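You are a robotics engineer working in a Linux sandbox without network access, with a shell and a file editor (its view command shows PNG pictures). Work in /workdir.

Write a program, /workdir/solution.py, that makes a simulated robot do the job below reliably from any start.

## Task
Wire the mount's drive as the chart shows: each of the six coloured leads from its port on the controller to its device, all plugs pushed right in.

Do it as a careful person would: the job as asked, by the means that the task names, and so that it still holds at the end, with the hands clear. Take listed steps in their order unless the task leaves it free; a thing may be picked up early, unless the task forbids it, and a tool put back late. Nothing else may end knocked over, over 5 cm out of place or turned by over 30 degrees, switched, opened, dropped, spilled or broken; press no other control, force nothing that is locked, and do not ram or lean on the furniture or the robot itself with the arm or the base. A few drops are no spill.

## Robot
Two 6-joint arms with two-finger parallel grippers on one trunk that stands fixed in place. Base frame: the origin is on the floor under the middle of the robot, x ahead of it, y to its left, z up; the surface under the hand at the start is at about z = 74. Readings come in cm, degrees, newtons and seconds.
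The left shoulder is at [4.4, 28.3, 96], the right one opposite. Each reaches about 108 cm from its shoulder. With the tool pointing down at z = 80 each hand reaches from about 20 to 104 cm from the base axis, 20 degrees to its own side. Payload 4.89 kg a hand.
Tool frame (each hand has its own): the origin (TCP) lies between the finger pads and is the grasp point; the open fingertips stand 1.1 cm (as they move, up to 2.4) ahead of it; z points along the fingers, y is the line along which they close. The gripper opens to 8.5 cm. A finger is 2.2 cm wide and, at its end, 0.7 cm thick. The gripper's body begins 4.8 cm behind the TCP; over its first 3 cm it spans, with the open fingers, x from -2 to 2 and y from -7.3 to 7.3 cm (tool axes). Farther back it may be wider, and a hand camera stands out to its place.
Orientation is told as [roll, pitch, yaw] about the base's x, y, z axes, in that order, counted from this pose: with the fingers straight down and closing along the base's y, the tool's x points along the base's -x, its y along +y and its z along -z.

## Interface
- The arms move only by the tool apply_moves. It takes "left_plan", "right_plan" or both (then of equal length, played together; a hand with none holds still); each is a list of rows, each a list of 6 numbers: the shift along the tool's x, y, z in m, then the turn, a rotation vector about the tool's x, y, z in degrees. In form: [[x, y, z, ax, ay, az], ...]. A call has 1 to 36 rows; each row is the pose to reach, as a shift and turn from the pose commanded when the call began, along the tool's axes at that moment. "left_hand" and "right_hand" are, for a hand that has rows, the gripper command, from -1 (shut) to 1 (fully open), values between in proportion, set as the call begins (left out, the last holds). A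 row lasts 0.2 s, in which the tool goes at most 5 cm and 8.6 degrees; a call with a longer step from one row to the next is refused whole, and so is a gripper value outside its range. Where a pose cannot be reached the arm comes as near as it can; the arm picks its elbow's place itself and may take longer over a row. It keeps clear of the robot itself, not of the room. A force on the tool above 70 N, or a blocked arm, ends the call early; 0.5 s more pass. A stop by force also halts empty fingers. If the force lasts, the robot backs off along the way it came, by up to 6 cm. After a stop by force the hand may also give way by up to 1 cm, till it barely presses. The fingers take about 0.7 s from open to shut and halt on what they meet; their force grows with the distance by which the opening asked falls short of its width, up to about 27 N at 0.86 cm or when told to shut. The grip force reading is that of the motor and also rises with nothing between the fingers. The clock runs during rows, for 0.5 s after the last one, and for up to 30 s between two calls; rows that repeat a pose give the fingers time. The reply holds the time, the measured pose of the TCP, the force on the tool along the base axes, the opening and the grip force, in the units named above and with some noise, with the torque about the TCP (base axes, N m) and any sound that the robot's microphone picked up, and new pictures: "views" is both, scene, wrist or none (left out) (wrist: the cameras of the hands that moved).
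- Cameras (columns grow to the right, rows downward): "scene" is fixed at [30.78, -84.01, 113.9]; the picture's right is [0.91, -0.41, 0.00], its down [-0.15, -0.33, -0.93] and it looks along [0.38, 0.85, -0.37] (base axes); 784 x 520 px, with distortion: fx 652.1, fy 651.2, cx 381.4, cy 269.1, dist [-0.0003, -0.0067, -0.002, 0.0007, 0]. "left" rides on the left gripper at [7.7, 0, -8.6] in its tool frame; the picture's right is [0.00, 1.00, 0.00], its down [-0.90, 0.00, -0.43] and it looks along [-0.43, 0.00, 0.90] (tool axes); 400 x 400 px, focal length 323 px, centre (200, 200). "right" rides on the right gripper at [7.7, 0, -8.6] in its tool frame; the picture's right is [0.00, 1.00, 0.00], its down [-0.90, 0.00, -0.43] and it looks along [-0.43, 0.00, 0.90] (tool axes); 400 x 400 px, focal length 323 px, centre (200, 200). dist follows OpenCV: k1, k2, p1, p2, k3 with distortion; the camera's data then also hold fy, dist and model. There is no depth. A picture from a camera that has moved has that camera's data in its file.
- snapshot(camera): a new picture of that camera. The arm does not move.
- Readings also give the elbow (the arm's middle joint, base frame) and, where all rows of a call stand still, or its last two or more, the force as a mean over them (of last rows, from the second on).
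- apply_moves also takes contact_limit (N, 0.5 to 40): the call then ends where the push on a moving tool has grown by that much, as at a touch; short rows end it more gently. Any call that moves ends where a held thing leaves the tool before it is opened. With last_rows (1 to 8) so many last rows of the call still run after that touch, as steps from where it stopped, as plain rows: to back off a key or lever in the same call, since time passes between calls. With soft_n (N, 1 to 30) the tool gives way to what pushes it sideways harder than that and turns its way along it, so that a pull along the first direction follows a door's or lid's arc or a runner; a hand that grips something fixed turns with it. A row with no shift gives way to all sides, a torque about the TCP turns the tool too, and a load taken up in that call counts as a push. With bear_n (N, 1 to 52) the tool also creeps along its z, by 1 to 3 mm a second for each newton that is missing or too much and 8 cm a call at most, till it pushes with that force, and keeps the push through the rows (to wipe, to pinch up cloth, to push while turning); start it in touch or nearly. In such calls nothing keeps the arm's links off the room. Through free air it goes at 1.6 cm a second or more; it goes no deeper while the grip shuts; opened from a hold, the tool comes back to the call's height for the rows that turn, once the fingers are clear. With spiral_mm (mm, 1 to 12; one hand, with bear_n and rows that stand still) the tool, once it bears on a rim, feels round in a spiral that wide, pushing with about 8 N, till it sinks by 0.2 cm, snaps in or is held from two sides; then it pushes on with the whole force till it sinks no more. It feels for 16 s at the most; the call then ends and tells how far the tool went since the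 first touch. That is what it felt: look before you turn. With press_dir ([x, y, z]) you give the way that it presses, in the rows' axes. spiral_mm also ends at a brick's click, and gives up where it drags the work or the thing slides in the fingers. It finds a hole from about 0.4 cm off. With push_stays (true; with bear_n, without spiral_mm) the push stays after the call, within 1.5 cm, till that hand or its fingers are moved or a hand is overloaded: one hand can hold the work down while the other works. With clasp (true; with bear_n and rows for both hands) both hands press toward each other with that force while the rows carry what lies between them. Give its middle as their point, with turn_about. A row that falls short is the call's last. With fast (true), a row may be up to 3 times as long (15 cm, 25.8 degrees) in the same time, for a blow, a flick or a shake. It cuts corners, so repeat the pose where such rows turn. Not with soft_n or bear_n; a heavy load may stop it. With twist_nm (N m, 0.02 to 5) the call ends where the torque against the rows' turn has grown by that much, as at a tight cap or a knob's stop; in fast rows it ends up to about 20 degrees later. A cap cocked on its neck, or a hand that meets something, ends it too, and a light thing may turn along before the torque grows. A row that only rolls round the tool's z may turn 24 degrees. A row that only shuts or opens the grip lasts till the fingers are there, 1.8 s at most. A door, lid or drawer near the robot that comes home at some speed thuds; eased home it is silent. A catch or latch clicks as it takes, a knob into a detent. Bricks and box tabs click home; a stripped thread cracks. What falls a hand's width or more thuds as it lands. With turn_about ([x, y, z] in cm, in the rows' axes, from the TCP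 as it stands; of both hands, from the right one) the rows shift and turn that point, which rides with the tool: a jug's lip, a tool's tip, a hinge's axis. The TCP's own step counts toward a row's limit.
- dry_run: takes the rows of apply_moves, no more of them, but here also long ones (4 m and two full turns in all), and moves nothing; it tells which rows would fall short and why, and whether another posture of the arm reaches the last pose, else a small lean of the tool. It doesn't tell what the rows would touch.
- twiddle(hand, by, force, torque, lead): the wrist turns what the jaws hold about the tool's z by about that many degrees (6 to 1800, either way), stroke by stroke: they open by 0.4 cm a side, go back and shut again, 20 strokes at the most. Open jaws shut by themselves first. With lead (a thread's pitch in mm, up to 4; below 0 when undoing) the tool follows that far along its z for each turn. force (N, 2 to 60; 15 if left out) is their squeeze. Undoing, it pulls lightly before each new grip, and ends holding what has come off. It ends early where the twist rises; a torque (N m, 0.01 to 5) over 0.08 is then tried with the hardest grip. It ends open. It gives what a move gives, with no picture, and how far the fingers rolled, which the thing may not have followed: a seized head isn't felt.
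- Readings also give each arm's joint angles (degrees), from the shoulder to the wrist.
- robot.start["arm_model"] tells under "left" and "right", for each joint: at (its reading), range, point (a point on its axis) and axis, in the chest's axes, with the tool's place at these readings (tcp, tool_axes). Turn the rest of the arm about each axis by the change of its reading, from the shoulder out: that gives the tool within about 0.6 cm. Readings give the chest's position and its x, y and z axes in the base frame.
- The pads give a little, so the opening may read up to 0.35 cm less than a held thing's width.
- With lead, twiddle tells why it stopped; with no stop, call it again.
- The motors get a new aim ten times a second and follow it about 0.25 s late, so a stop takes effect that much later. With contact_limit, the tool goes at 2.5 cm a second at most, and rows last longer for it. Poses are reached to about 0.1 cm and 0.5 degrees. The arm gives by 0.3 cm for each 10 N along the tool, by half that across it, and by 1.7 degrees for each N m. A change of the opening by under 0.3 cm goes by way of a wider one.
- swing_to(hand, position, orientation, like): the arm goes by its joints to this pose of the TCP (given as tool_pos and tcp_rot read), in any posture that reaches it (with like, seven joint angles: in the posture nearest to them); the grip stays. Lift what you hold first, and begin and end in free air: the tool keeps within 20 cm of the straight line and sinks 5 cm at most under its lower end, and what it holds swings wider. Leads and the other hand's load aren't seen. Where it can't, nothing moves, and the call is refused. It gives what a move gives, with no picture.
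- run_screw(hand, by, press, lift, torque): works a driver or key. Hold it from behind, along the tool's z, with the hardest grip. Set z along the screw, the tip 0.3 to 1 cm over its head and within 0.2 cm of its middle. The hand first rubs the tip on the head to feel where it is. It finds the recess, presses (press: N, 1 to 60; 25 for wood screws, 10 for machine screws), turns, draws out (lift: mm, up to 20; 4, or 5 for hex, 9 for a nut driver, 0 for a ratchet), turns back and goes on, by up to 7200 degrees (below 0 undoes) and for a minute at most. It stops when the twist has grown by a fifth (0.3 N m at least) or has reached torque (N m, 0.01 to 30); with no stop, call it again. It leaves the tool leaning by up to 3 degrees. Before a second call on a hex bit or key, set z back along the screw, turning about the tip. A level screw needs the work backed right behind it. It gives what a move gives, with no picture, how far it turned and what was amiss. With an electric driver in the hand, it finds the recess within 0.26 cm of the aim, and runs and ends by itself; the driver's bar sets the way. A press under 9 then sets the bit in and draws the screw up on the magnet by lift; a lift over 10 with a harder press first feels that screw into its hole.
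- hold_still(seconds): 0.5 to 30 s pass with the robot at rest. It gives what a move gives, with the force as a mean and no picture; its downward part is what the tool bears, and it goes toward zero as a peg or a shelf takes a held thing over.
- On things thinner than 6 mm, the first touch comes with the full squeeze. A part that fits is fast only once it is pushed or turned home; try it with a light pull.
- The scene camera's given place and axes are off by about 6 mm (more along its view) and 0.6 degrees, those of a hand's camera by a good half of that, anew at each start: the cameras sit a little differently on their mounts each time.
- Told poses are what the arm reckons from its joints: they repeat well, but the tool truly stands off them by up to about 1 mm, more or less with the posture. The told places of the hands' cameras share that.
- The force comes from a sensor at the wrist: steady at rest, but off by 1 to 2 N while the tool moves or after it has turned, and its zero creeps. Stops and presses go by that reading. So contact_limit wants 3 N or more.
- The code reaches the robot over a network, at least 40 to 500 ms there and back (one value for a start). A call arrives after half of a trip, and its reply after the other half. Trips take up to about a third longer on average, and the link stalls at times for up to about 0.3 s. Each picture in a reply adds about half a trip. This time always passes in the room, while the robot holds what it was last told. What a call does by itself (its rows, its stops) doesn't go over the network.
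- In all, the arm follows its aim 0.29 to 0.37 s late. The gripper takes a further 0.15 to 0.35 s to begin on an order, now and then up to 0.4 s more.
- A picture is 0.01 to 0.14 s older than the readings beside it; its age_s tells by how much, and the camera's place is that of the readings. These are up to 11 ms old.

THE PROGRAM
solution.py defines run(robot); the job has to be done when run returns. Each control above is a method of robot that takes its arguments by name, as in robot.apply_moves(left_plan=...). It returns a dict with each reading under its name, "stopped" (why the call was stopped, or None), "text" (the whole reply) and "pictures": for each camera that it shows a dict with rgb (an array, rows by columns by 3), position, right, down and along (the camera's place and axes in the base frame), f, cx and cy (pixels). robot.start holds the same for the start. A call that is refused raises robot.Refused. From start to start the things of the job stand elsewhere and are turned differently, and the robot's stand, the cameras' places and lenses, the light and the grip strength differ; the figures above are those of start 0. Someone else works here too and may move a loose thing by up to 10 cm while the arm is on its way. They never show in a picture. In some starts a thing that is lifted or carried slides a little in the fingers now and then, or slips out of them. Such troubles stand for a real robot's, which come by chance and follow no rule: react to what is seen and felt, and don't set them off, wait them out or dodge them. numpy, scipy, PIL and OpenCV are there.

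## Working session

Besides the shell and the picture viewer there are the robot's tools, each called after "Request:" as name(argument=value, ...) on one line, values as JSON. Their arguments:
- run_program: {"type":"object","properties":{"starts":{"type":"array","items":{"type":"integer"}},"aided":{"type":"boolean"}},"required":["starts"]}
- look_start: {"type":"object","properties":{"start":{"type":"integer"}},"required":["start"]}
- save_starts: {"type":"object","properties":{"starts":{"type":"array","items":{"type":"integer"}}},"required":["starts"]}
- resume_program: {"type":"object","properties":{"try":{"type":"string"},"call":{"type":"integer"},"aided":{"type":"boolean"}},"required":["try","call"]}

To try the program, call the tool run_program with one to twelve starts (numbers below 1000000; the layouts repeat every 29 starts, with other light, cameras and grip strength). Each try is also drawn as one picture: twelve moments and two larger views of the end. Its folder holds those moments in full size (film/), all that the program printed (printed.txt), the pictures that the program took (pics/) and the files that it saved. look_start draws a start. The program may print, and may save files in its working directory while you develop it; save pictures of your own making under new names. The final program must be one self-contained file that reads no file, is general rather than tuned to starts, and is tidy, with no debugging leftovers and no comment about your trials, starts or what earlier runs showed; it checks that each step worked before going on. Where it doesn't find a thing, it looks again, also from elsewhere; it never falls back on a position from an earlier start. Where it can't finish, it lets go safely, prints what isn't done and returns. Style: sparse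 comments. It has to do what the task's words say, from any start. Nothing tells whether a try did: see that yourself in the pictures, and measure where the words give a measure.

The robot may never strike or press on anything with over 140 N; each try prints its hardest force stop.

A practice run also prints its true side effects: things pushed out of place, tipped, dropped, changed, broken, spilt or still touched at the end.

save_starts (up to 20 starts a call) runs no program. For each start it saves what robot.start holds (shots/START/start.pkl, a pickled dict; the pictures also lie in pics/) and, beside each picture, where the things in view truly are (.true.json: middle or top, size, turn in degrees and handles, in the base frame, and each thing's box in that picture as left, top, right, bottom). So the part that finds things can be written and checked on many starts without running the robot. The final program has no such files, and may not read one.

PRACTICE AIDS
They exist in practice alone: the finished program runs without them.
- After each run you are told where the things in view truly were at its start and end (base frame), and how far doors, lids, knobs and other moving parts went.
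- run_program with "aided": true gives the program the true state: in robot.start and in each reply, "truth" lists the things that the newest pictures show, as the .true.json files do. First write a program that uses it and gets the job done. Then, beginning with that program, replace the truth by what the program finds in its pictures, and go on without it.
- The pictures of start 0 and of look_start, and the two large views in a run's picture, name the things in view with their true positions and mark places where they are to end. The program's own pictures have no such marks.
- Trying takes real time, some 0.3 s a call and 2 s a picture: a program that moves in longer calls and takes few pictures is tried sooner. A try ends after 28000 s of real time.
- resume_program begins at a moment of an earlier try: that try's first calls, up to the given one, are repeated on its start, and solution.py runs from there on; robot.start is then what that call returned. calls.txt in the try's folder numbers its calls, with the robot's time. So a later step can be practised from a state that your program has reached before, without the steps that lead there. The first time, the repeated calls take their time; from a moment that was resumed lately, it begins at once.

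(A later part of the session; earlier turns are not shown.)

View /workdir/v/b.png

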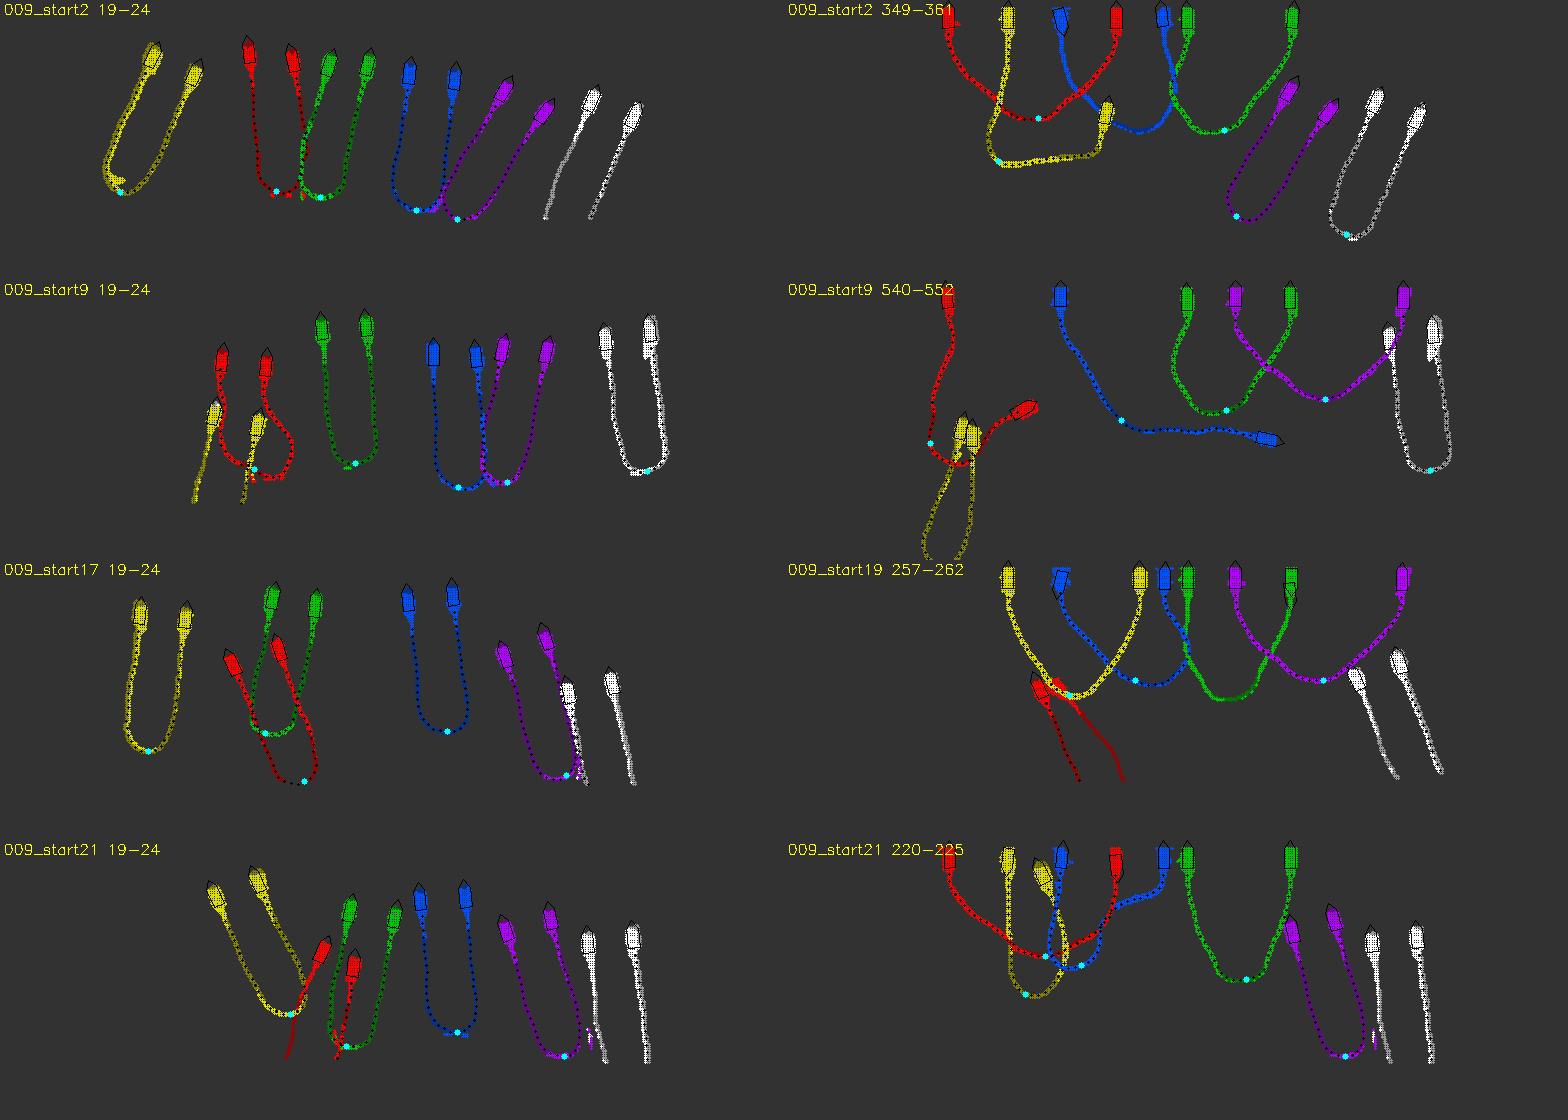

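```bash
cd /workdir; cat build.sh; wc -l src/*; cat src/a_head.py src/b_view.py
```

```text
cd /workdir; cat src/[a-z]_*.py > solution.py; python3 -c "import solution"
  145 src/a_head.py
  250 src/b_view.py
  204 src/c_leads.py
   70 src/d_arms.py
  396 src/e_job.py
   38 src/z_dev.py
 1103 total
"""Wires the mount drive: six leads, each from its port on the controller to its device.

Lengths are in cm, angles in degrees. The rail's frame has its origin on the table under the
middle of the controller's front, x into the sockets and y to the left. A plug's frame has its
origin in the middle of its body, x toward its tip and y across its width.
"""
import itertools
from collections import Counter, namedtuple
from functools import cached_property, lru_cache

import cv2
import numpy as np
from scipy import ndimage
from scipy.optimize import least_squares
from scipy.spatial import KDTree
from scipy.spatial.transform import Rotation

HANDS = ("left", "right")
SIDE = {"left": 1, "right": -1}
TABLE = 74.0

# The chart. sockets: y of the port and of the device on the rail; tip: length of the plug's metal;
# rim: the socket rim's radius, or its half width and half height.
Lead = namedtuple("Lead", "sockets tip rim names")
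LEADS = {
    "red": Lead((8.5, 32.5), 1.0, (0.36,), ("POWER", "BATTERY")),
    "yellow": Lead((5.1, 24.0), 1.3, (0.69, 0.49), ("ALT", "ALT MOTOR")),
    "blue": Lead((1.7, 16.5), 1.3, (0.69, 0.49), ("AZ", "AZ MOTOR")),
    "green": Lead((-1.7, -16.5), 1.4, (0.27,), ("FOCUS", "FOCUS MOTOR")),
    "white": Lead((-5.1, -24.0), 0.9, (0.72, 0.32), ("PAD", "PAD")),
    "purple": Lead((-8.5, -32.5), 1.4, (0.27,), ("CAM", "CAM")),
}
COLOURS = list(LEADS)
SOCKETS = {y: colour for colour, lead in LEADS.items() for y in lead.sockets}
SOCKET_Z = 3.4
BOARD_Z = 1.4
BOXES = ((32.5, 7.4), (24, 4.9), (16.5, 4.9), (0, 21.2), (-16.5, 4.5), (-24, 5.4), (-32.5, 6.0))
BODY = np.array([1.4, 0.8, 0.7])
SLEEVE_END = 2.4
CABLE_LENGTH = 38

# log(R/G) and log(B/G) of each lead, counted from those of the table's wood.
TINTS = np.array([(0.85, 0.17), (0.0, -0.9), (-0.58, 0.85), (-0.66, -0.18), (-0.18, 0.18), (0.33, 1.15)])

DOWN = np.diag([-1.0, 1.0, -1.0])
UP = np.array([0.0, 0.0, 1.0])


class Trouble(Exception):
    """A step did not work."""


# ---------------------------------------------------------------- geometry

def euler(roll=0.0, pitch=0.0, yaw=0.0):
    return Rotation.from_euler("xyz", [roll, pitch, yaw], degrees=True).as_matrix()


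def turn(vector):
    return cv2.Rodrigues(np.radians(np.asarray(vector, float)))[0]


def turn_vector(matrix):
    return Rotation.from_matrix(matrix).as_rotvec(degrees=True)


def norm(v):
    return np.linalg.norm(v, axis=-1)


def unit(v):
    return v / np.maximum(norm(v), 1e-9)[..., None]


def heading(v):
    return np.degrees(np.arctan2(v[1], v[0]))


def corners(xs, ys, zs):
    return np.array(list(itertools.product(xs, ys, zs)), float)


class Pose:
    def __init__(self, p, R=np.eye(3)):
        self.p, self.R = np.array(p, float), np.array(R, float)

    def __matmul__(self, other):
        return Pose(self.out(other.p), self.R @ other.R)

    def inverse(self):
        return Pose(-self.p @ self.R, self.R.T)

    def out(self, points):
        return np.asarray(points, float) @ self.R.T + self.p

    def into(self, points):
        return (np.asarray(points, float) - self.p) @ self.R

    def shifted(self, by):
        return Pose(self.p + by, self.R)


CAMERA_LEAN = 25.47
NOMINAL_MOUNT = Pose([7.7, 0, -8.6], euler(0, -CAMERA_LEAN, 0) @ euler(0, 0, 90))


def fingertip(opening):
    """How far the fingertips stand ahead of the TCP; they swing on a 5.75 cm link."""
    return np.sqrt(5.75 ** 2 - (opening / 2 - 0.55) ** 2) - 3.3


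def finger_parts(opening):
    """The corners of the convex parts of both fingers: pad, back and linkage (tool frame)."""
    y, z = opening / 2, fingertip(opening)
    parts = (corners((-1.1, 1.1), (y, y + 0.8), (z - 3.8, z)),
             corners((-0.8, 0.8), (y + 0.1, y + 1.5), (z - 3.8, z - 0.3)),
             np.vstack([corners((-2, 2), (y + 0.1, y + 3.3), (z - 3.8,)), corners((-2, 2), (0.7, 7.0), (-8,))]))
    return [part * [1, side, 1] for part in parts for side in (1, -1)]


@lru_cache
def gripper_points(opening):
    """Points spread over the fingers, the gripper's body and its camera (tool frame)."""
    parts = finger_parts(opening) + [corners((-4, 10), (-4, 4), (-6.5, -14))]
    return np.vstack([np.linspace(a, b, 6) for part in parts for a, b in itertools.combinations(part, 2)])


def reach_left(hand, tool):
    """How much farther than to this pose the arm could stretch."""
    x, y, z = tool.out([0, 0, -24.2]) - [6, 42 * SIDE[hand], 96]
    return 91.5 - np.sqrt(max(x ** 2 + y ** 2 - 13.4 ** 2, 0) + z ** 2)


def wrist_turn(hand, tool):
    """The angle of the arm's last joint at a pose that points down."""
    arm = tool.out([0, 0, -24.2])[:2] - [6, 42 * SIDE[hand]]
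    return heading(-tool.R[:, 0]) - heading(arm) - SIDE[hand] * np.degrees(13.4 / norm(arm))


def aim(target, distance, tilt, yaw=0.0, roll=0.0):
    """The tool pose whose camera looks at target, tilt away from straight down."""
    R = euler(0, CAMERA_LEAN - tilt, yaw) @ DOWN @ NOMINAL_MOUNT.R @ euler(0, 0, roll)
    return Pose(target - distance * R[:, 2], R) @ NOMINAL_MOUNT.inverse()


# ---------------------------------------------------------------- pictures

class View:
    """One picture of a hand camera."""

    def __init__(self, reading, hand, mount):
        picture = reading["pictures"][hand]
        axes = Rotation.from_matrix(np.array([picture[k] for k in ("right", "down", "along")]).T)
        self.tool = Pose(reading[hand + "_tool_pos"], axes.as_matrix() @ NOMINAL_MOUNT.R.T)
        self.hand, self.mount = hand, mount
        self.camera = self.tool @ mount
        self.opening = reading[hand + "_opening"]
        self.rgb = np.ascontiguousarray(picture["rgb"], np.uint8)
        self.shape = self.rgb.shape[:2]
        self.f = picture["f"]
        self.middle = np.array([picture["cx"], picture["cy"]]) - 0.5

    def project(self, points, camera=None):
        q = (camera or self.camera).into(points)
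        return q[..., :2] / np.maximum(q[..., 2:], 0.5) * self.f + self.middle

    def rays(self, pixels):
        q = (pixels - self.middle) / self.f
        return np.concatenate([q, np.ones_like(q[..., :1])], -1)

    def sample(self, image, points, outside=0.0):
        q = self.project(points).astype(np.float32)
        return cv2.remap(image, q, None, cv2.INTER_LINEAR, borderValue=(outside,) * 4)

    def before(self, rail):
        """The free pixels that have the table or the board behind them, not the boxes."""
        normal = np.cross(*self.camera.into(rail.out([[0, y, BOARD_Z + 0.2] for y in (-1, 1)])))
        v, u = np.ogrid[:self.shape[0], :self.shape[1]]
        return self.clear & ((u - self.middle[0]) * normal[0] + (v - self.middle[1]) * normal[1] < -self.f * normal[2])

    def shows(self, colour, points):
        """How much of a lead's colour shows at each point; nan where the point is out of sight."""
        points = np.reshape(points, (1, -1, 3))
        return self.sample(np.where(self.clear, self.colours[colour] / np.float32(255), np.nan), points, np.nan)[0]

    @cached_property
    def clear(self):
        """The pixels that the gripper leaves free."""
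        mask = np.ones(self.shape, np.uint8)
        for part in finger_parts(self.opening):
            outline = cv2.convexHull((self.project(part, self.mount) * 8).astype(np.int32))
            cv2.fillConvexPoly(mask, outline, 0, shift=3)
        mask[int(0.94 * len(mask)):] = 0
        return mask > 0

    def logs(self):
        """Log colours, counted from those of the wood."""
        logs = np.log(cv2.GaussianBlur(self.rgb.astype(np.float32), (0, 0), 0.8) + 8)
        r, b = logs[..., 0] - logs[..., 1], logs[..., 2] - logs[..., 1]
        wood = self.clear & (abs(r - 0.2) < 0.17) & (abs(b + 0.38) < 0.2) & (logs[..., 1] > 3.9)
        if wood.sum() < 500:
            wood = self.clear
        return logs - np.float32([np.median(r[wood]), 0, np.median(b[wood])]) - np.median(logs[wood, 1])

    @cached_property
    def colours(self):
        """For each lead, how much of each pixel is of its colour (0 to 255)."""
        logs = self.logs()
        tint = logs[..., ::2] - logs[..., 1:2]
        share = tint @ np.float32(TINTS.T / norm(TINTS) ** 2)
        aside = abs(tint @ np.float32(unit(TINTS)[:, ::-1] * [1, -1]).T)
        slack = share * np.float32(0.3 * norm(TINTS)) + 0.08
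        masks = np.clip(share, 0, 1) * np.clip((slack - aside) / 0.08, 0, 1)
        white = COLOURS.index("white")
        masks[..., white] = 0
        tinted = cv2.dilate(masks.max(-1), np.ones((3, 3)))
        # White differs little from wood and from the grey boxes in tint, so it must also be
        # narrow and brighter than what lies round it.
        size = int(np.clip(2.8 * self.f / (self.camera.p[2] - TABLE - 1), 25, 75))
        bright = cv2.morphologyEx(logs[..., 1:].mean(-1), cv2.MORPH_TOPHAT, np.ones((size, size)))
        masks[..., white] = (np.clip(-tint[..., 0] / 0.24 + tint[..., 1] / 1.2, 0, 1)
                             * np.clip((0.74 - tinted) / 0.22, 0, 1)
                             * np.clip(bright / 0.35, 0, 1) * np.clip((logs[..., 2] + 0.2) / 0.3, 0, 1))
        return dict(zip(COLOURS, cv2.split(np.uint8(255 * np.clip((masks - 0.25) / 0.5, 0, 1)))))


# ---------------------------------------------------------------- camera mounts

def peak(values, k):
    """Where a parabola through the samples round index k has its top."""
    a, b, c = values[k - 1:k + 2]
    return k + np.clip((a - c) / (2 * (a - 2 * b + c) - 1e-9), -1, 1)


def pad_edges(views):
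    """Points on the pads' outline (tool frame), where they show, the edges' normals there, and
    the camera's place that follows from them."""
    view = views[0]
    y, z = view.opening / 2 + 0.01, fingertip(view.opening)
    edges = [([-1.07, y, z - d], [0, 0, 1], [-1, 0, 0]) for d in np.linspace(0.6, 3.2, 14)]
    edges += [([d, y, z], [1, 0, 0], [0, 0, 1]) for d in np.linspace(-0.6, 0.6, 8)]
    edges += [([0.945, y + d, z - 0.14], [0, 1, 0], [1, 0, 1]) for d in np.linspace(0.15, 0.5, 6)]
    points, along, outward = np.concatenate([edges, np.array(edges) * [1, -1, 1]]).transpose(1, 0, 2)
    image = np.mean([v.rgb[..., 0] for v in views], 0)

    def shown(p, where=points):
        return view.project(where, Pose(p, NOMINAL_MOUNT.R))

    place = NOMINAL_MOUNT.p
    for reach in (26, 8, 3):
        pixels = shown(place)
        normals = unit((shown(place, points + 0.01 * along) - pixels)[:, ::-1] * [1, -1])
        normals *= np.sign((normals * (shown(place, points + 0.01 * outward) - pixels)).sum(1))[:, None]
        steps = np.arange(-reach - 3, reach + 3.1, 0.25)
        lines = pixels[:, None] + steps[:, None] * normals[:, None]
        profiles = ndimage.map_coordinates(image, [lines[..., 1], lines[..., 0]], order=1, mode="nearest")
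        slopes = ndimage.gaussian_filter1d(profiles, 4, order=1)
        offsets = np.array([steps[0] + 0.25 * peak(s, 12 + s[12:-12].argmax()) for s in slopes])
        found = pixels + normals * offsets[:, None]
        place = least_squares(lambda p: ((shown(p) - found) * normals).sum(1), place,
                              loss="soft_l1", f_scale=0.3).x
    return points, found, normals, place


def feature_matches(views):
    """Matched features over all pairs of views: the views' indices and the rays in each."""
    features = []
    for view in views:
        grey = (255 * (cv2.cvtColor(view.rgb, cv2.COLOR_RGB2GRAY) / 255) ** 0.6).astype(np.uint8)
        free = cv2.erode(view.clear.astype(np.uint8), np.ones((31, 31)))
        keys, looks = cv2.SIFT_create(600, 3, 0.02, 10, 1.6, True).detectAndCompute(grey, free)
        if len(keys) < 10:
            raise Trouble("too little to see for calibrating a camera")
        small = np.array([k.size < 14 for k in keys])
        features.append((view.rays(np.array([k.pt for k in keys])[small]), unit(np.sqrt(looks[small]))))
    matches = []
    for i, j in itertools.combinations(range(len(views)), 2):
        likeness = features[i][1] @ features[j][1].T
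        a, b = np.arange(len(likeness)), likeness.argmax(1)
        good = (likeness.argmax(0)[b] == a) & (likeness[a, b] > 0.94)
        matches.append((np.full(good.sum(), i), np.full(good.sum(), j),
                        features[i][0][a[good]], features[j][0][b[good]]))
    return [np.concatenate(part) for part in zip(*matches)]


def fit_mount(views):
    """The camera's true pose on the hand: the pads give its place, the room its turn."""
    points, found, normals, place = pad_edges(views)
    first, second, rays_a, rays_b = feature_matches(views)

    def mount(x):
        return Pose(x[:3], NOMINAL_MOUNT.R @ turn(x[3:]))

    def pad_errors(x):
        return ((views[0].project(points, mount(x)) - found) * normals).sum(1)

    def match_errors(x):
        cameras = [v.tool @ mount(x) for v in views]
        p, R = np.array([c.p for c in cameras]), np.array([c.R for c in cameras])
        a, b = np.einsum("nij,nj->ni", R[first], rays_a), np.einsum("nij,nj->ni", R[second], rays_b)
        na, nb = np.cross(p[second] - p[first], a), np.cross(p[second] - p[first], b)
        return views[0].f * (na * b).sum(1) / (np.hypot(norm(na), norm(nb)) + 1e-9)

    x = np.r_[place, 0, 0, 0]
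    for gate, scale in ((8, 2), (3, 0.7), (1.5, 0.4)):
        keep = abs(match_errors(x)) < gate
        x = least_squares(lambda x: np.r_[match_errors(x)[keep], np.tile(pad_errors(x), 6)], x,
                          loss="cauchy", f_scale=scale).x
    debug("mount", views[0].hand, x, keep.sum(), np.median(abs(match_errors(x)[keep])), np.median(abs(pad_errors(x))))
    if keep.sum() < 150 or np.median(abs(pad_errors(x))) > 1:
        raise Trouble(f"the {views[0].hand} camera could not be calibrated")
    return mount(x)


# ---------------------------------------------------------------- the rail and its sockets

def grid(xs, ys, zs):
    return np.stack(np.meshgrid(xs, ys, zs, indexing="ij"), -1).squeeze()


def find_rail(views):
    """The rail's rough pose, from the row of dark boxes on the light board, and the match's quality."""
    step = 0.25
    xs, ys = np.arange(55, 110, step), np.arange(-70, 60, step)
    us, vs = np.arange(-1.5 + step / 2, 1.5, step), np.arange(-38, 38.1, step)
    boxes = np.any([abs(vs - y) < width / 2 for y, width in BOXES], 0)
    pattern = np.where(us[:, None] < 0, 0.5, np.where(boxes, -1.0, 1.0)).astype(np.float32)
    images = [np.where(v.clear, np.clip(v.logs()[..., 0], -1.2, -0.1), -9).astype(np.float32) for v in views]
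    best = (-1.0, None)
    for yaw in np.arange(-16, 16.1, 1.0):
        frame = Pose([0, 0, TABLE], euler(yaw=yaw))
        points = frame.out(grid(xs, ys, BOARD_Z))
        plan = np.max([v.sample(image, points, -9) for v, image in zip(views, images)], 0)
        plan[plan < -1.3] = -0.4
        plan[::2, ::2] += 0.1
        match = cv2.matchTemplate(plan, pattern, cv2.TM_CCOEFF_NORMED)
        i, j = np.unravel_index(match.argmax(), match.shape)
        if match[i, j] > best[0]:
            best = (match[i, j], frame @ Pose([xs[i] - us[0], ys[j] - vs[0], 0]))
    return best[1], best[0]


def find_rim(view, rail, y, rim, reach):
    """The pixel at the middle of a socket's bright rim, if that shows near where rail puts it."""
    step = 0.03

    def patch(margin):
        ny, nz = int((rim[0] + margin) / step), int((rim[-1] + margin) / step)
        return grid(0, np.arange(-ny, ny + 1) * step, np.arange(-nz, nz + 1) * step)

    def ridges(image):
        return cv2.GaussianBlur(image, (0, 0), 1.2) - cv2.GaussianBlur(image, (0, 0), 4)

    if abs(view.project(rail.out([0, y, SOCKET_Z])) - view.middle).max() > view.middle[0]:
        return None
    points = rail.out(patch(0.35 + reach) + [0, y, SOCKET_Z])
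    if view.sample(view.clear.astype(np.float32), points).min() < 1:
        return None
    q = patch(0.35)[..., 1:]
    off_rim = norm(q) - rim[0] if len(rim) == 1 else (abs(q) - rim).max(-1)
    pattern = ridges(np.exp(-0.5 * (off_rim / 0.06) ** 2).astype(np.float32))
    image = ridges(view.sample(np.log(view.rgb.mean(-1, dtype=np.float32) + 20), points))
    match = cv2.matchTemplate(image, pattern, cv2.TM_CCOEFF_NORMED)
    i, j = np.unravel_index(match[1:-1, 1:-1].argmax(), np.array(match.shape) - 2)
    if match[i + 1, j + 1] < max(0.55, match.max()):
        return None
    dy, dz = (np.array([peak(match[:, j + 1], i + 1), peak(match[i + 1], j + 1)])
              - (np.array(match.shape) - 1) / 2) * step
    return view.project(rail.out([0, y + dy, SOCKET_Z + dz]))


def fit_rail(views, rough):
    """The rail's pose that puts the sockets where their rims show."""
    def pose(x):
        return Pose(rough.p + x[:3], rough.R @ euler(x[3], 0, x[4]))

    def rims(x, reach):
        found = [(v, y, find_rim(v, pose(x), y, LEADS[colour].rim, reach)) for v in views for y, colour in SOCKETS.items()]
        return [rim for rim in found if rim[2] is not None]

    def errors(x):
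        at = pose(x)
        return np.concatenate([v.project(at.out([0, y, SOCKET_Z])) - pixel for v, y, pixel in seen] + [0.1 * x])

    x = np.zeros(5)
    seen = max((rims(np.array([dx, 0, 0, 0, 0]), 0.8) for dx in (0, -0.8, 0.8, -1.6, 1.6)), key=len)
    for reach in (0.5, 0.2, 0.2):
        x = least_squares(errors, x, loss="soft_l1", f_scale=0.3).x
        seen = rims(x, reach)
    debug("rail", views[0].hand, pose(x).p, turn_vector(pose(x).R), x[:3], len(seen), np.median(abs(errors(x))), abs(errors(x)).max())
    if len(seen) < 9 or len({y for _, y, _ in seen}) < 5 or np.median(abs(errors(x))) > 0.7:
        raise Trouble("the sockets were not found")
    return pose(x)
```

```bash
cd /workdir; cat src/c_leads.py src/d_arms.py
```

```text
# ---------------------------------------------------------------- leads and plugs

ROUNDING = 0.24
Plug = namedtuple("Plug", "colour pose")


class Scene:
    """The leads within a box on the rail's frame, carved from several views.

    For each colour: points on its cable and plugs, a plan of how surely it lies at each place,
    and the rough poses of what look like its plugs, the likeliest first.
    """

    def __init__(self, views, rail, low, high, step):
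        self.views, self.rail, self.low, self.step = views, rail, np.array(low[:2]), step
        xs, ys = np.arange(low[0], min(high[0], -0.2), step), np.arange(low[1], high[1], step)
        zs = np.arange(-0.3, 6.3, 0.25)
        cells = rail.out(grid(xs, ys, 0))
        self.points, self.plans, self.plugs = {}, {}, {}
        for colour, solid in zip(COLOURS, self.carve(xs, ys, zs)):
            self.plans[colour] = solid.max(0)
            filled = self.plans[colour] > 0.45
            labels, _ = ndimage.label(filled, np.ones((3, 3)))
            filled &= np.bincount(labels.ravel())[labels] * step ** 2 > 0.25
            weights = solid[:, filled] ** 3
            self.points[colour] = cells[filled] + np.outer(zs @ weights / weights.sum(0), UP)
            layers = np.array([cv2.GaussianBlur(layer, (0, 0), 0.5 / step)[filled] for layer in solid])
            bulk = ndimage.gaussian_filter1d(layers, 2, 0, mode="constant")
            places = cells[filled] + np.outer(np.maximum(zs[bulk.argmax(0)], BODY[2]), UP)
            bulk, found = bulk.max(0), []
            while len(found) < 4 and (bulk > 0.38).any():
                pose, score = self.match_plug(colour, places[bulk.argmax()])
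                found.append((score * bulk.max(), pose))
                bulk[(abs(pose.into(places)[:, :2] + [0.3, 0]) < [2.8, 1.3]).all(1)] = 0
            found.sort(key=lambda f: -f[0])
            self.found = getattr(self, "found", []) + [(colour,) + f for f in found]  # DEV
            self.plugs[colour] = [Plug(colour, pose) for score, pose in found if score > 0.2]

    def carve(self, xs, ys, zs):
        """For each colour in turn, how well the views agree that it fills each cell."""
        shape = (len(zs), len(xs), len(ys))
        sums, hull = np.zeros((2, *shape, 4), np.uint16), np.full(shape, 255, np.uint8)
        for view in self.views:
            valid = view.before(self.rail)
            masks = [view.colours[colour] * valid for colour in COLOURS]
            anything = cv2.dilate(np.where(valid, np.max(masks, 0), 255), np.ones((3, 3)))
            first, second = cv2.merge(masks[:4]), cv2.merge(masks[4:] + [np.uint8(255 * valid), anything])
            lens = np.array([[view.f, 0, view.middle[0]], [0, view.f, view.middle[1]], [0, 0, 1]])
            frame = view.camera.inverse() @ self.rail
            a, b = np.searchsorted(ys, frame.inverse().p[1] + [-25, 25])
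            for k, z in enumerate(zs if b > a else []):
                plane = lens @ np.c_[frame.R[:, 1::-1] * self.step, frame.out([xs[0], ys[a], z])]
                warp = dict(M=plane, dsize=(b - a, len(xs)), flags=cv2.INTER_LINEAR | cv2.WARP_INVERSE_MAP)
                rest = cv2.warpPerspective(second, borderValue=(0, 0, 0, 255), **warp)
                sums[0, k, :, a:b] += cv2.warpPerspective(first, **warp)
                sums[1, k, :, a:b] += rest
                hull[k, :, a:b] = np.minimum(hull[k, :, a:b], rest[..., 3])
        seen = sums[1, ..., 2].astype(np.float32)
        weight = np.where(seen > 500, np.minimum(hull / np.float32(160), 1) / np.maximum(seen, 1), 0)
        for n in range(len(COLOURS)):
            yield sums[n // 4, ..., n % 4] * weight

    def match_plug(self, colour, near):
        """The level pose near a point that looks most like a plug with its cable, and how much."""
        body, tail = corners((-1, 0, 1), (-0.5, 0, 0.5), (0,)), corners((-2, -2.5, -3, -3.5), (0,), (0,))
        beside = np.vstack([corners((-1, 0, 1), (-1.4, 1.4), (0,)), corners((-2.8,), (-0.8, 0.8), (0,)),
                            corners((2.6,), (-0.5, 0.5), (0,)), corners((3, 3.5), (0,), (0,))])
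        steps = np.arange(-45, 46) / 10
        shares = np.array([view.shows(colour, near + grid(steps, steps, 0)) for view in self.views])
        mean = np.nansum(shares, 0) / np.maximum(np.isfinite(shares).sum(0), 1)
        least = np.nan_to_num(np.fmin.reduce(shares))
        turns = np.array([euler(yaw=yaw) for yaw in range(0, 360, 6)])
        shifts = corners(*[np.arange(-0.6, 0.7, 0.2)] * 2, (0,))
        probes = (np.vstack([body, tail, beside]) @ turns.transpose(0, 2, 1))[:, None] + shifts[:, None]
        probes = np.rint(10 * probes[..., :2] + 45).astype(int) @ [len(steps), 1]
        body, tail, beside = np.split(probes, [len(body), len(body) + len(tail)], -1)
        scores = (mean[body].mean(-1) * (0.4 + 0.6 * mean[tail].mean(-1))
                  - 0.5 * least[beside].mean(-1) - 0.3 * mean[beside].mean(-1))
        a, b = divmod(scores.argmax(), len(shifts))
        return Pose(near + shifts[b], turns[a]), scores.max()

    def cable(self, plug):
        """Points 1 cm apart along a plug's cable: the smoothest course that keeps to its colour."""
        plan = np.minimum(self.plans[plug.colour], 0.8) ** 2 + 0.2 * np.max(list(self.plans.values()), 0) ** 2
        plan = cv2.GaussianBlur(plan, (0, 0), 0.2 / self.step)
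        start = self.rail.inverse() @ plug.pose
        paths = start.out([[[-SLEEVE_END, 0, 0]]])[..., :2]
        angles, scores = np.radians([heading(-start.R[:, 0])]), np.zeros(1)
        bends = np.radians(np.arange(-48, 49, 8))
        for _ in range(CABLE_LENGTH - 2):
            parents = np.repeat(np.arange(len(paths)), len(bends))
            angles, scores = (angles[:, None] + bends).ravel(), (scores[:, None] - 0.8 * bends ** 2).ravel()
            ends = paths[parents, -1] + np.c_[np.cos(angles), np.sin(angles)]
            fresh = (norm(paths[parents, :-1] - ends[:, None]) > 0.6).all(1)
            scores += fresh * ndimage.map_coordinates(plan, ((ends - self.low) / self.step).T, order=1)
            order = np.argsort(-scores)
            kinds = np.rint(np.c_[ends / 0.3, angles / 0.25]) @ [1e6, 1e3, 1]
            keep = order[np.sort(np.unique(kinds[order], return_index=True)[1])[:150]]
            paths = np.concatenate([paths[parents[keep]], ends[keep, None]], 1)
            angles, scores = angles[keep], scores[keep]
        path = self.rail.out(np.pad(paths[0], ((0, 0), (0, 1))))
        distance, nearest = KDTree(self.points[plug.colour][:, :2]).query(path[:, :2])
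        count = 1 + np.flatnonzero(distance < 0.5).max(initial=-1)
        return np.c_[path[:count, :2], ndimage.median_filter(self.points[plug.colour][nearest[:count], 2], 5)]

    def crowding(self, colour, pose, floor, width):
        """How much of the leads (cm2) lies higher than floor where the fingers would close on a
        plug or cable of this half width."""
        level, area = Pose(pose.p, euler(yaw=heading(pose.R[:, 0]))), 0.0
        for other, points in self.points.items():
            x, y, z = level.into(points[points[:, 2] > floor]).T
            inside = (np.clip((1.7 - abs(x + 0.15 + 0.2 * z)) / 0.4, 0, 1)
                      * np.clip((width + 1.8 - abs(y)) / 0.7, 0, 1))
            area += inside[(other != colour) | (abs(y) > width + 0.3 + 2 * self.step)].sum()
        return area * self.step ** 2

    def room(self, colour, places):
        """How far each place is from the other leads, seen from above."""
        others = np.vstack([points for other, points in self.points.items() if other != colour])
        return KDTree(others[:, :2]).query(np.asarray(places)[..., :2])[0]


def dragged(chain, shifts):
    """Where a chain of points comes to lie when its first two are drawn along by each shift."""
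    links = norm(np.diff(chain, axis=0))
    chains = np.tile(chain, (len(shifts), 1, 1))
    for _ in range(12):
        chains[:, :2] += shifts[:, None] / 12
        for k in range(2, len(chain)):
            chains[:, k] = chains[:, k - 1] + links[k - 1] * unit(chains[:, k] - chains[:, k - 1])
    return chains


def plug_outline(view, pose, colour):
    """Points on the outline of a plug's body and sleeve (plug's frame), their pixels and normals."""
    rounding = ROUNDING
    eye = pose.into(view.camera.p)
    inner = corners((-1, 1), (-1, 1), (-1, 1)) * (BODY - rounding)
    ring = inner[cv2.convexHull(view.project(pose.out(inner)).astype(np.float32), returnPoints=False).ravel()]
    planes = unit(np.cross(np.roll(ring, -1, 0) - ring, ring - eye))
    knots = np.array([np.r_[ring[(k + end) % len(ring)], planes[k]] for k in range(len(ring)) for end in (0, 1)])
    knots = np.vstack([knots, knots[:1]])
    run = np.r_[0, np.cumsum(norm(np.cross(np.diff(knots[:, :3] + rounding * knots[:, 3:], axis=0), unit(eye))))]
    samples = np.array([np.interp(np.arange(0, run[-1], 0.07), run, column) for column in knots.T]).T
    outward = unit(samples[:, 3:])
    points = samples[:, :3] + rounding * outward
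    across = unit(np.cross([1, 0, 0], eye))
    # The sleeve breaks the outline, and so does a white plug's tip, which is as pale as its body.
    broken = (outward[:, 0] < -0.05) & (abs(points @ across) < 0.48)
    broken |= (outward[:, 0] > 0.05) & (abs(points @ across) < 0.65) & (colour == "white")
    sleeve = np.array([[-x, 0, 0] + side * radius * across for side in (1, -1)
                       for x, radius in np.linspace((BODY[0], 0.46), (SLEEVE_END - 0.1, 0.34), 8)])
    sleeve = sleeve[((sleeve - eye) @ planes.T).max(1) > rounding + 0.08]
    points = np.vstack([points[~broken], sleeve])
    outward = np.vstack([outward[~broken], np.outer(np.sign(sleeve @ across), across)])
    pixels = view.project(pose.out(points))
    return points, pixels, unit(view.project(pose.out(points + 0.01 * outward)) - pixels)


def plug_edges(view, colour, pose, reach):
    """Outline points, where an edge shows within reach of each, the normals and the edges' weights."""
    points, pixels, normals = plug_outline(view, pose, colour)
    scale = view.f / view.camera.into(pose.p)[2]
    steps = np.arange(-int(2 * reach * scale) - 8, int(2 * reach * scale) + 9) / 2
    lines = (pixels[:, None] + steps[:, None] * normals[:, None]).astype(np.float32)
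    rgb, own, clear = (cv2.remap(image.astype(np.float32), lines, None, cv2.INTER_LINEAR)
                       for image in (view.rgb, view.colours[colour] / np.float32(255), view.clear))
    slope = norm(ndimage.gaussian_filter1d(rgb, 1.6, 1, order=1)) / (rgb.mean((1, 2))[:, None] + 20)
    ends = ndimage.uniform_filter1d(own, 5, 1)
    ends = np.clip(ends[:, 2:-10] - ends[:, 10:-2], 0, 1) * (clear[:, 6:-6] > 0.99)
    strength = np.sqrt(slope[:, 6:-6]) * ends
    best = 1 + strength[:, 1:-1].argmax(1)
    offsets = np.array([steps[6] + peak(s, k) / 2 for s, k in zip(strength, best)])
    weights = np.clip(ends[np.arange(len(best)), best] / 0.5, 0, 1)
    shown = clear[:, len(steps) // 2] > 0.99
    return points[shown], (pixels + normals * offsets[:, None])[shown], normals[shown], weights[shown]


def fit_plug(views, colour, start, slack, reach=0.5):
    """The pose whose outline fits the views best, and the share of that outline that shows.
    slack: how far it is likely to lie from start, along and about the plug's axes."""
    def pose(x):
        return start @ Pose((x[:6] * slack)[:3], turn((x[:6] * slack)[3:]))

    def errors(x):
        at = pose(x)
        return 0.3 * x[6] + np.concatenate([((view.project(at.out(points)) - found) * normals).sum(1)
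                                            for view, (points, found, normals, _) in zip(views, edges)])

    x = np.zeros(7)
    for reach, scale in ((reach, 3), (0.7 * reach, 2), (0.25, 1), (0.15, 0.7), (0.15, 0.7)):
        edges = [plug_edges(view, colour, pose(x), reach) for view in views]
        weights = np.concatenate([edge[3] for edge in edges])
        if weights.sum() < 5:
            return start, 0.0
        for _ in range(4):
            error = errors(x)
            slopes = np.array([errors(x + step) - error for step in 0.01 * np.eye(7)]) / 0.01
            pull = slopes * weights / (scale ** 2 + error ** 2) / 6
            x -= np.linalg.solve(pull @ slopes.T + np.eye(7), pull @ error + x)
    fit_plug.x = x  # DEV
    return pose(x), float(np.mean(weights * (abs(errors(x)) < 1.3)))


# ---------------------------------------------------------------- the arms

class Arms:
    def __init__(self, robot):
        self.robot = robot
        self.now = robot.start
        self.mounts = {hand: NOMINAL_MOUNT for hand in HANDS}

    def pose(self, hand):
        return Pose(self.now[hand + "_tool_pos"], euler(*self.now[hand + "_tcp_rot"]) @ DOWN)

    def opening(self, hand):
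        return self.now[hand + "_opening"]

    def force(self, hand):
        return np.array(self.now.get(hand + "_mean force", self.now[hand + "_contact_force"]))

    def play(self, plans, settle=0, opening=None, look=False, **options):
        """Plays rows for one hand or both; gives the views at the end if asked to look."""
        length = max(map(len, plans.values())) + settle
        for hand, rows in plans.items():
            options[hand + "_plan"] = rows + rows[-1:] * (length - len(rows))
            if opening is not None:
                options[hand + "_hand"] = float(np.clip(opening / 4.25 - 1, -1, 1))
        if look:
            options["views"] = "wrist"
        self.now = self.robot.apply_moves(**options)
        return [View(self.now, hand, self.mounts[hand]) for hand in plans if look]

    def rows(self, hand, path, step):
        start = last = self.pose(hand)
        rows = []
        for goal in path:
            shift, spin = goal.p - last.p, turn_vector(last.R.T @ goal.R)
            count = int(max(norm(shift) / step, norm(spin) / 8)) + 1
            for share in np.arange(1, count + 1) / count:
                row = start.inverse() @ Pose(last.p + share * shift, last.R @ turn(share * spin))
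                rows.append(np.r_[row.p / 100, turn_vector(row.R)].tolist())
            last = goal
        return rows

    def move(self, paths, step=4.5, settle=0, look=False, **options):
        """Takes each hand to a pose, or through a list of poses, in straight lines."""
        starts = {hand: self.pose(hand) for hand in paths}
        plans = {hand: self.rows(hand, path if isinstance(path, list) else [path], step)
                 for hand, path in paths.items()}
        if max(map(len, plans.values())) <= 32:
            return self.play(plans, max(settle, 2 * look), look=look, **options)
        self.play({hand: rows[:30] for hand, rows in plans.items()}, **options)
        if self.now["stopped"]:
            return self.play({hand: [[0.0] * 6] for hand in plans}, 2, look=True) if look else []
        rest = {hand: [starts[hand] @ Pose(100 * np.array(row[:3]), turn(row[3:]))
                       for row in rows[min(30, len(rows) - 1):]] for hand, rows in plans.items()}
        return self.move(rest, step + 0.01, settle, look, **options)

    def place(self, hand, goal):
        """Takes the hand to a pose nearby, as exactly as it goes."""
        for _ in range(3):
            self.move({hand: goal}, step=0.5, settle=2)
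            if norm(self.pose(hand).p - goal.p) < 0.06:
                return

    def nudge(self, hand, by=(0, 0, 0), step=0.2, settle=2, **options):
        """Shifts the hand's aim by a vector in the base frame."""
        shift = np.asarray(by, float) @ self.pose(hand).R
        count = int(norm(shift) / step) + 1
        rows = [np.r_[shift * k / count / 100, 0, 0, 0].tolist() for k in range(1, count + 1)]
        return self.play({hand: rows}, settle, **options)
```

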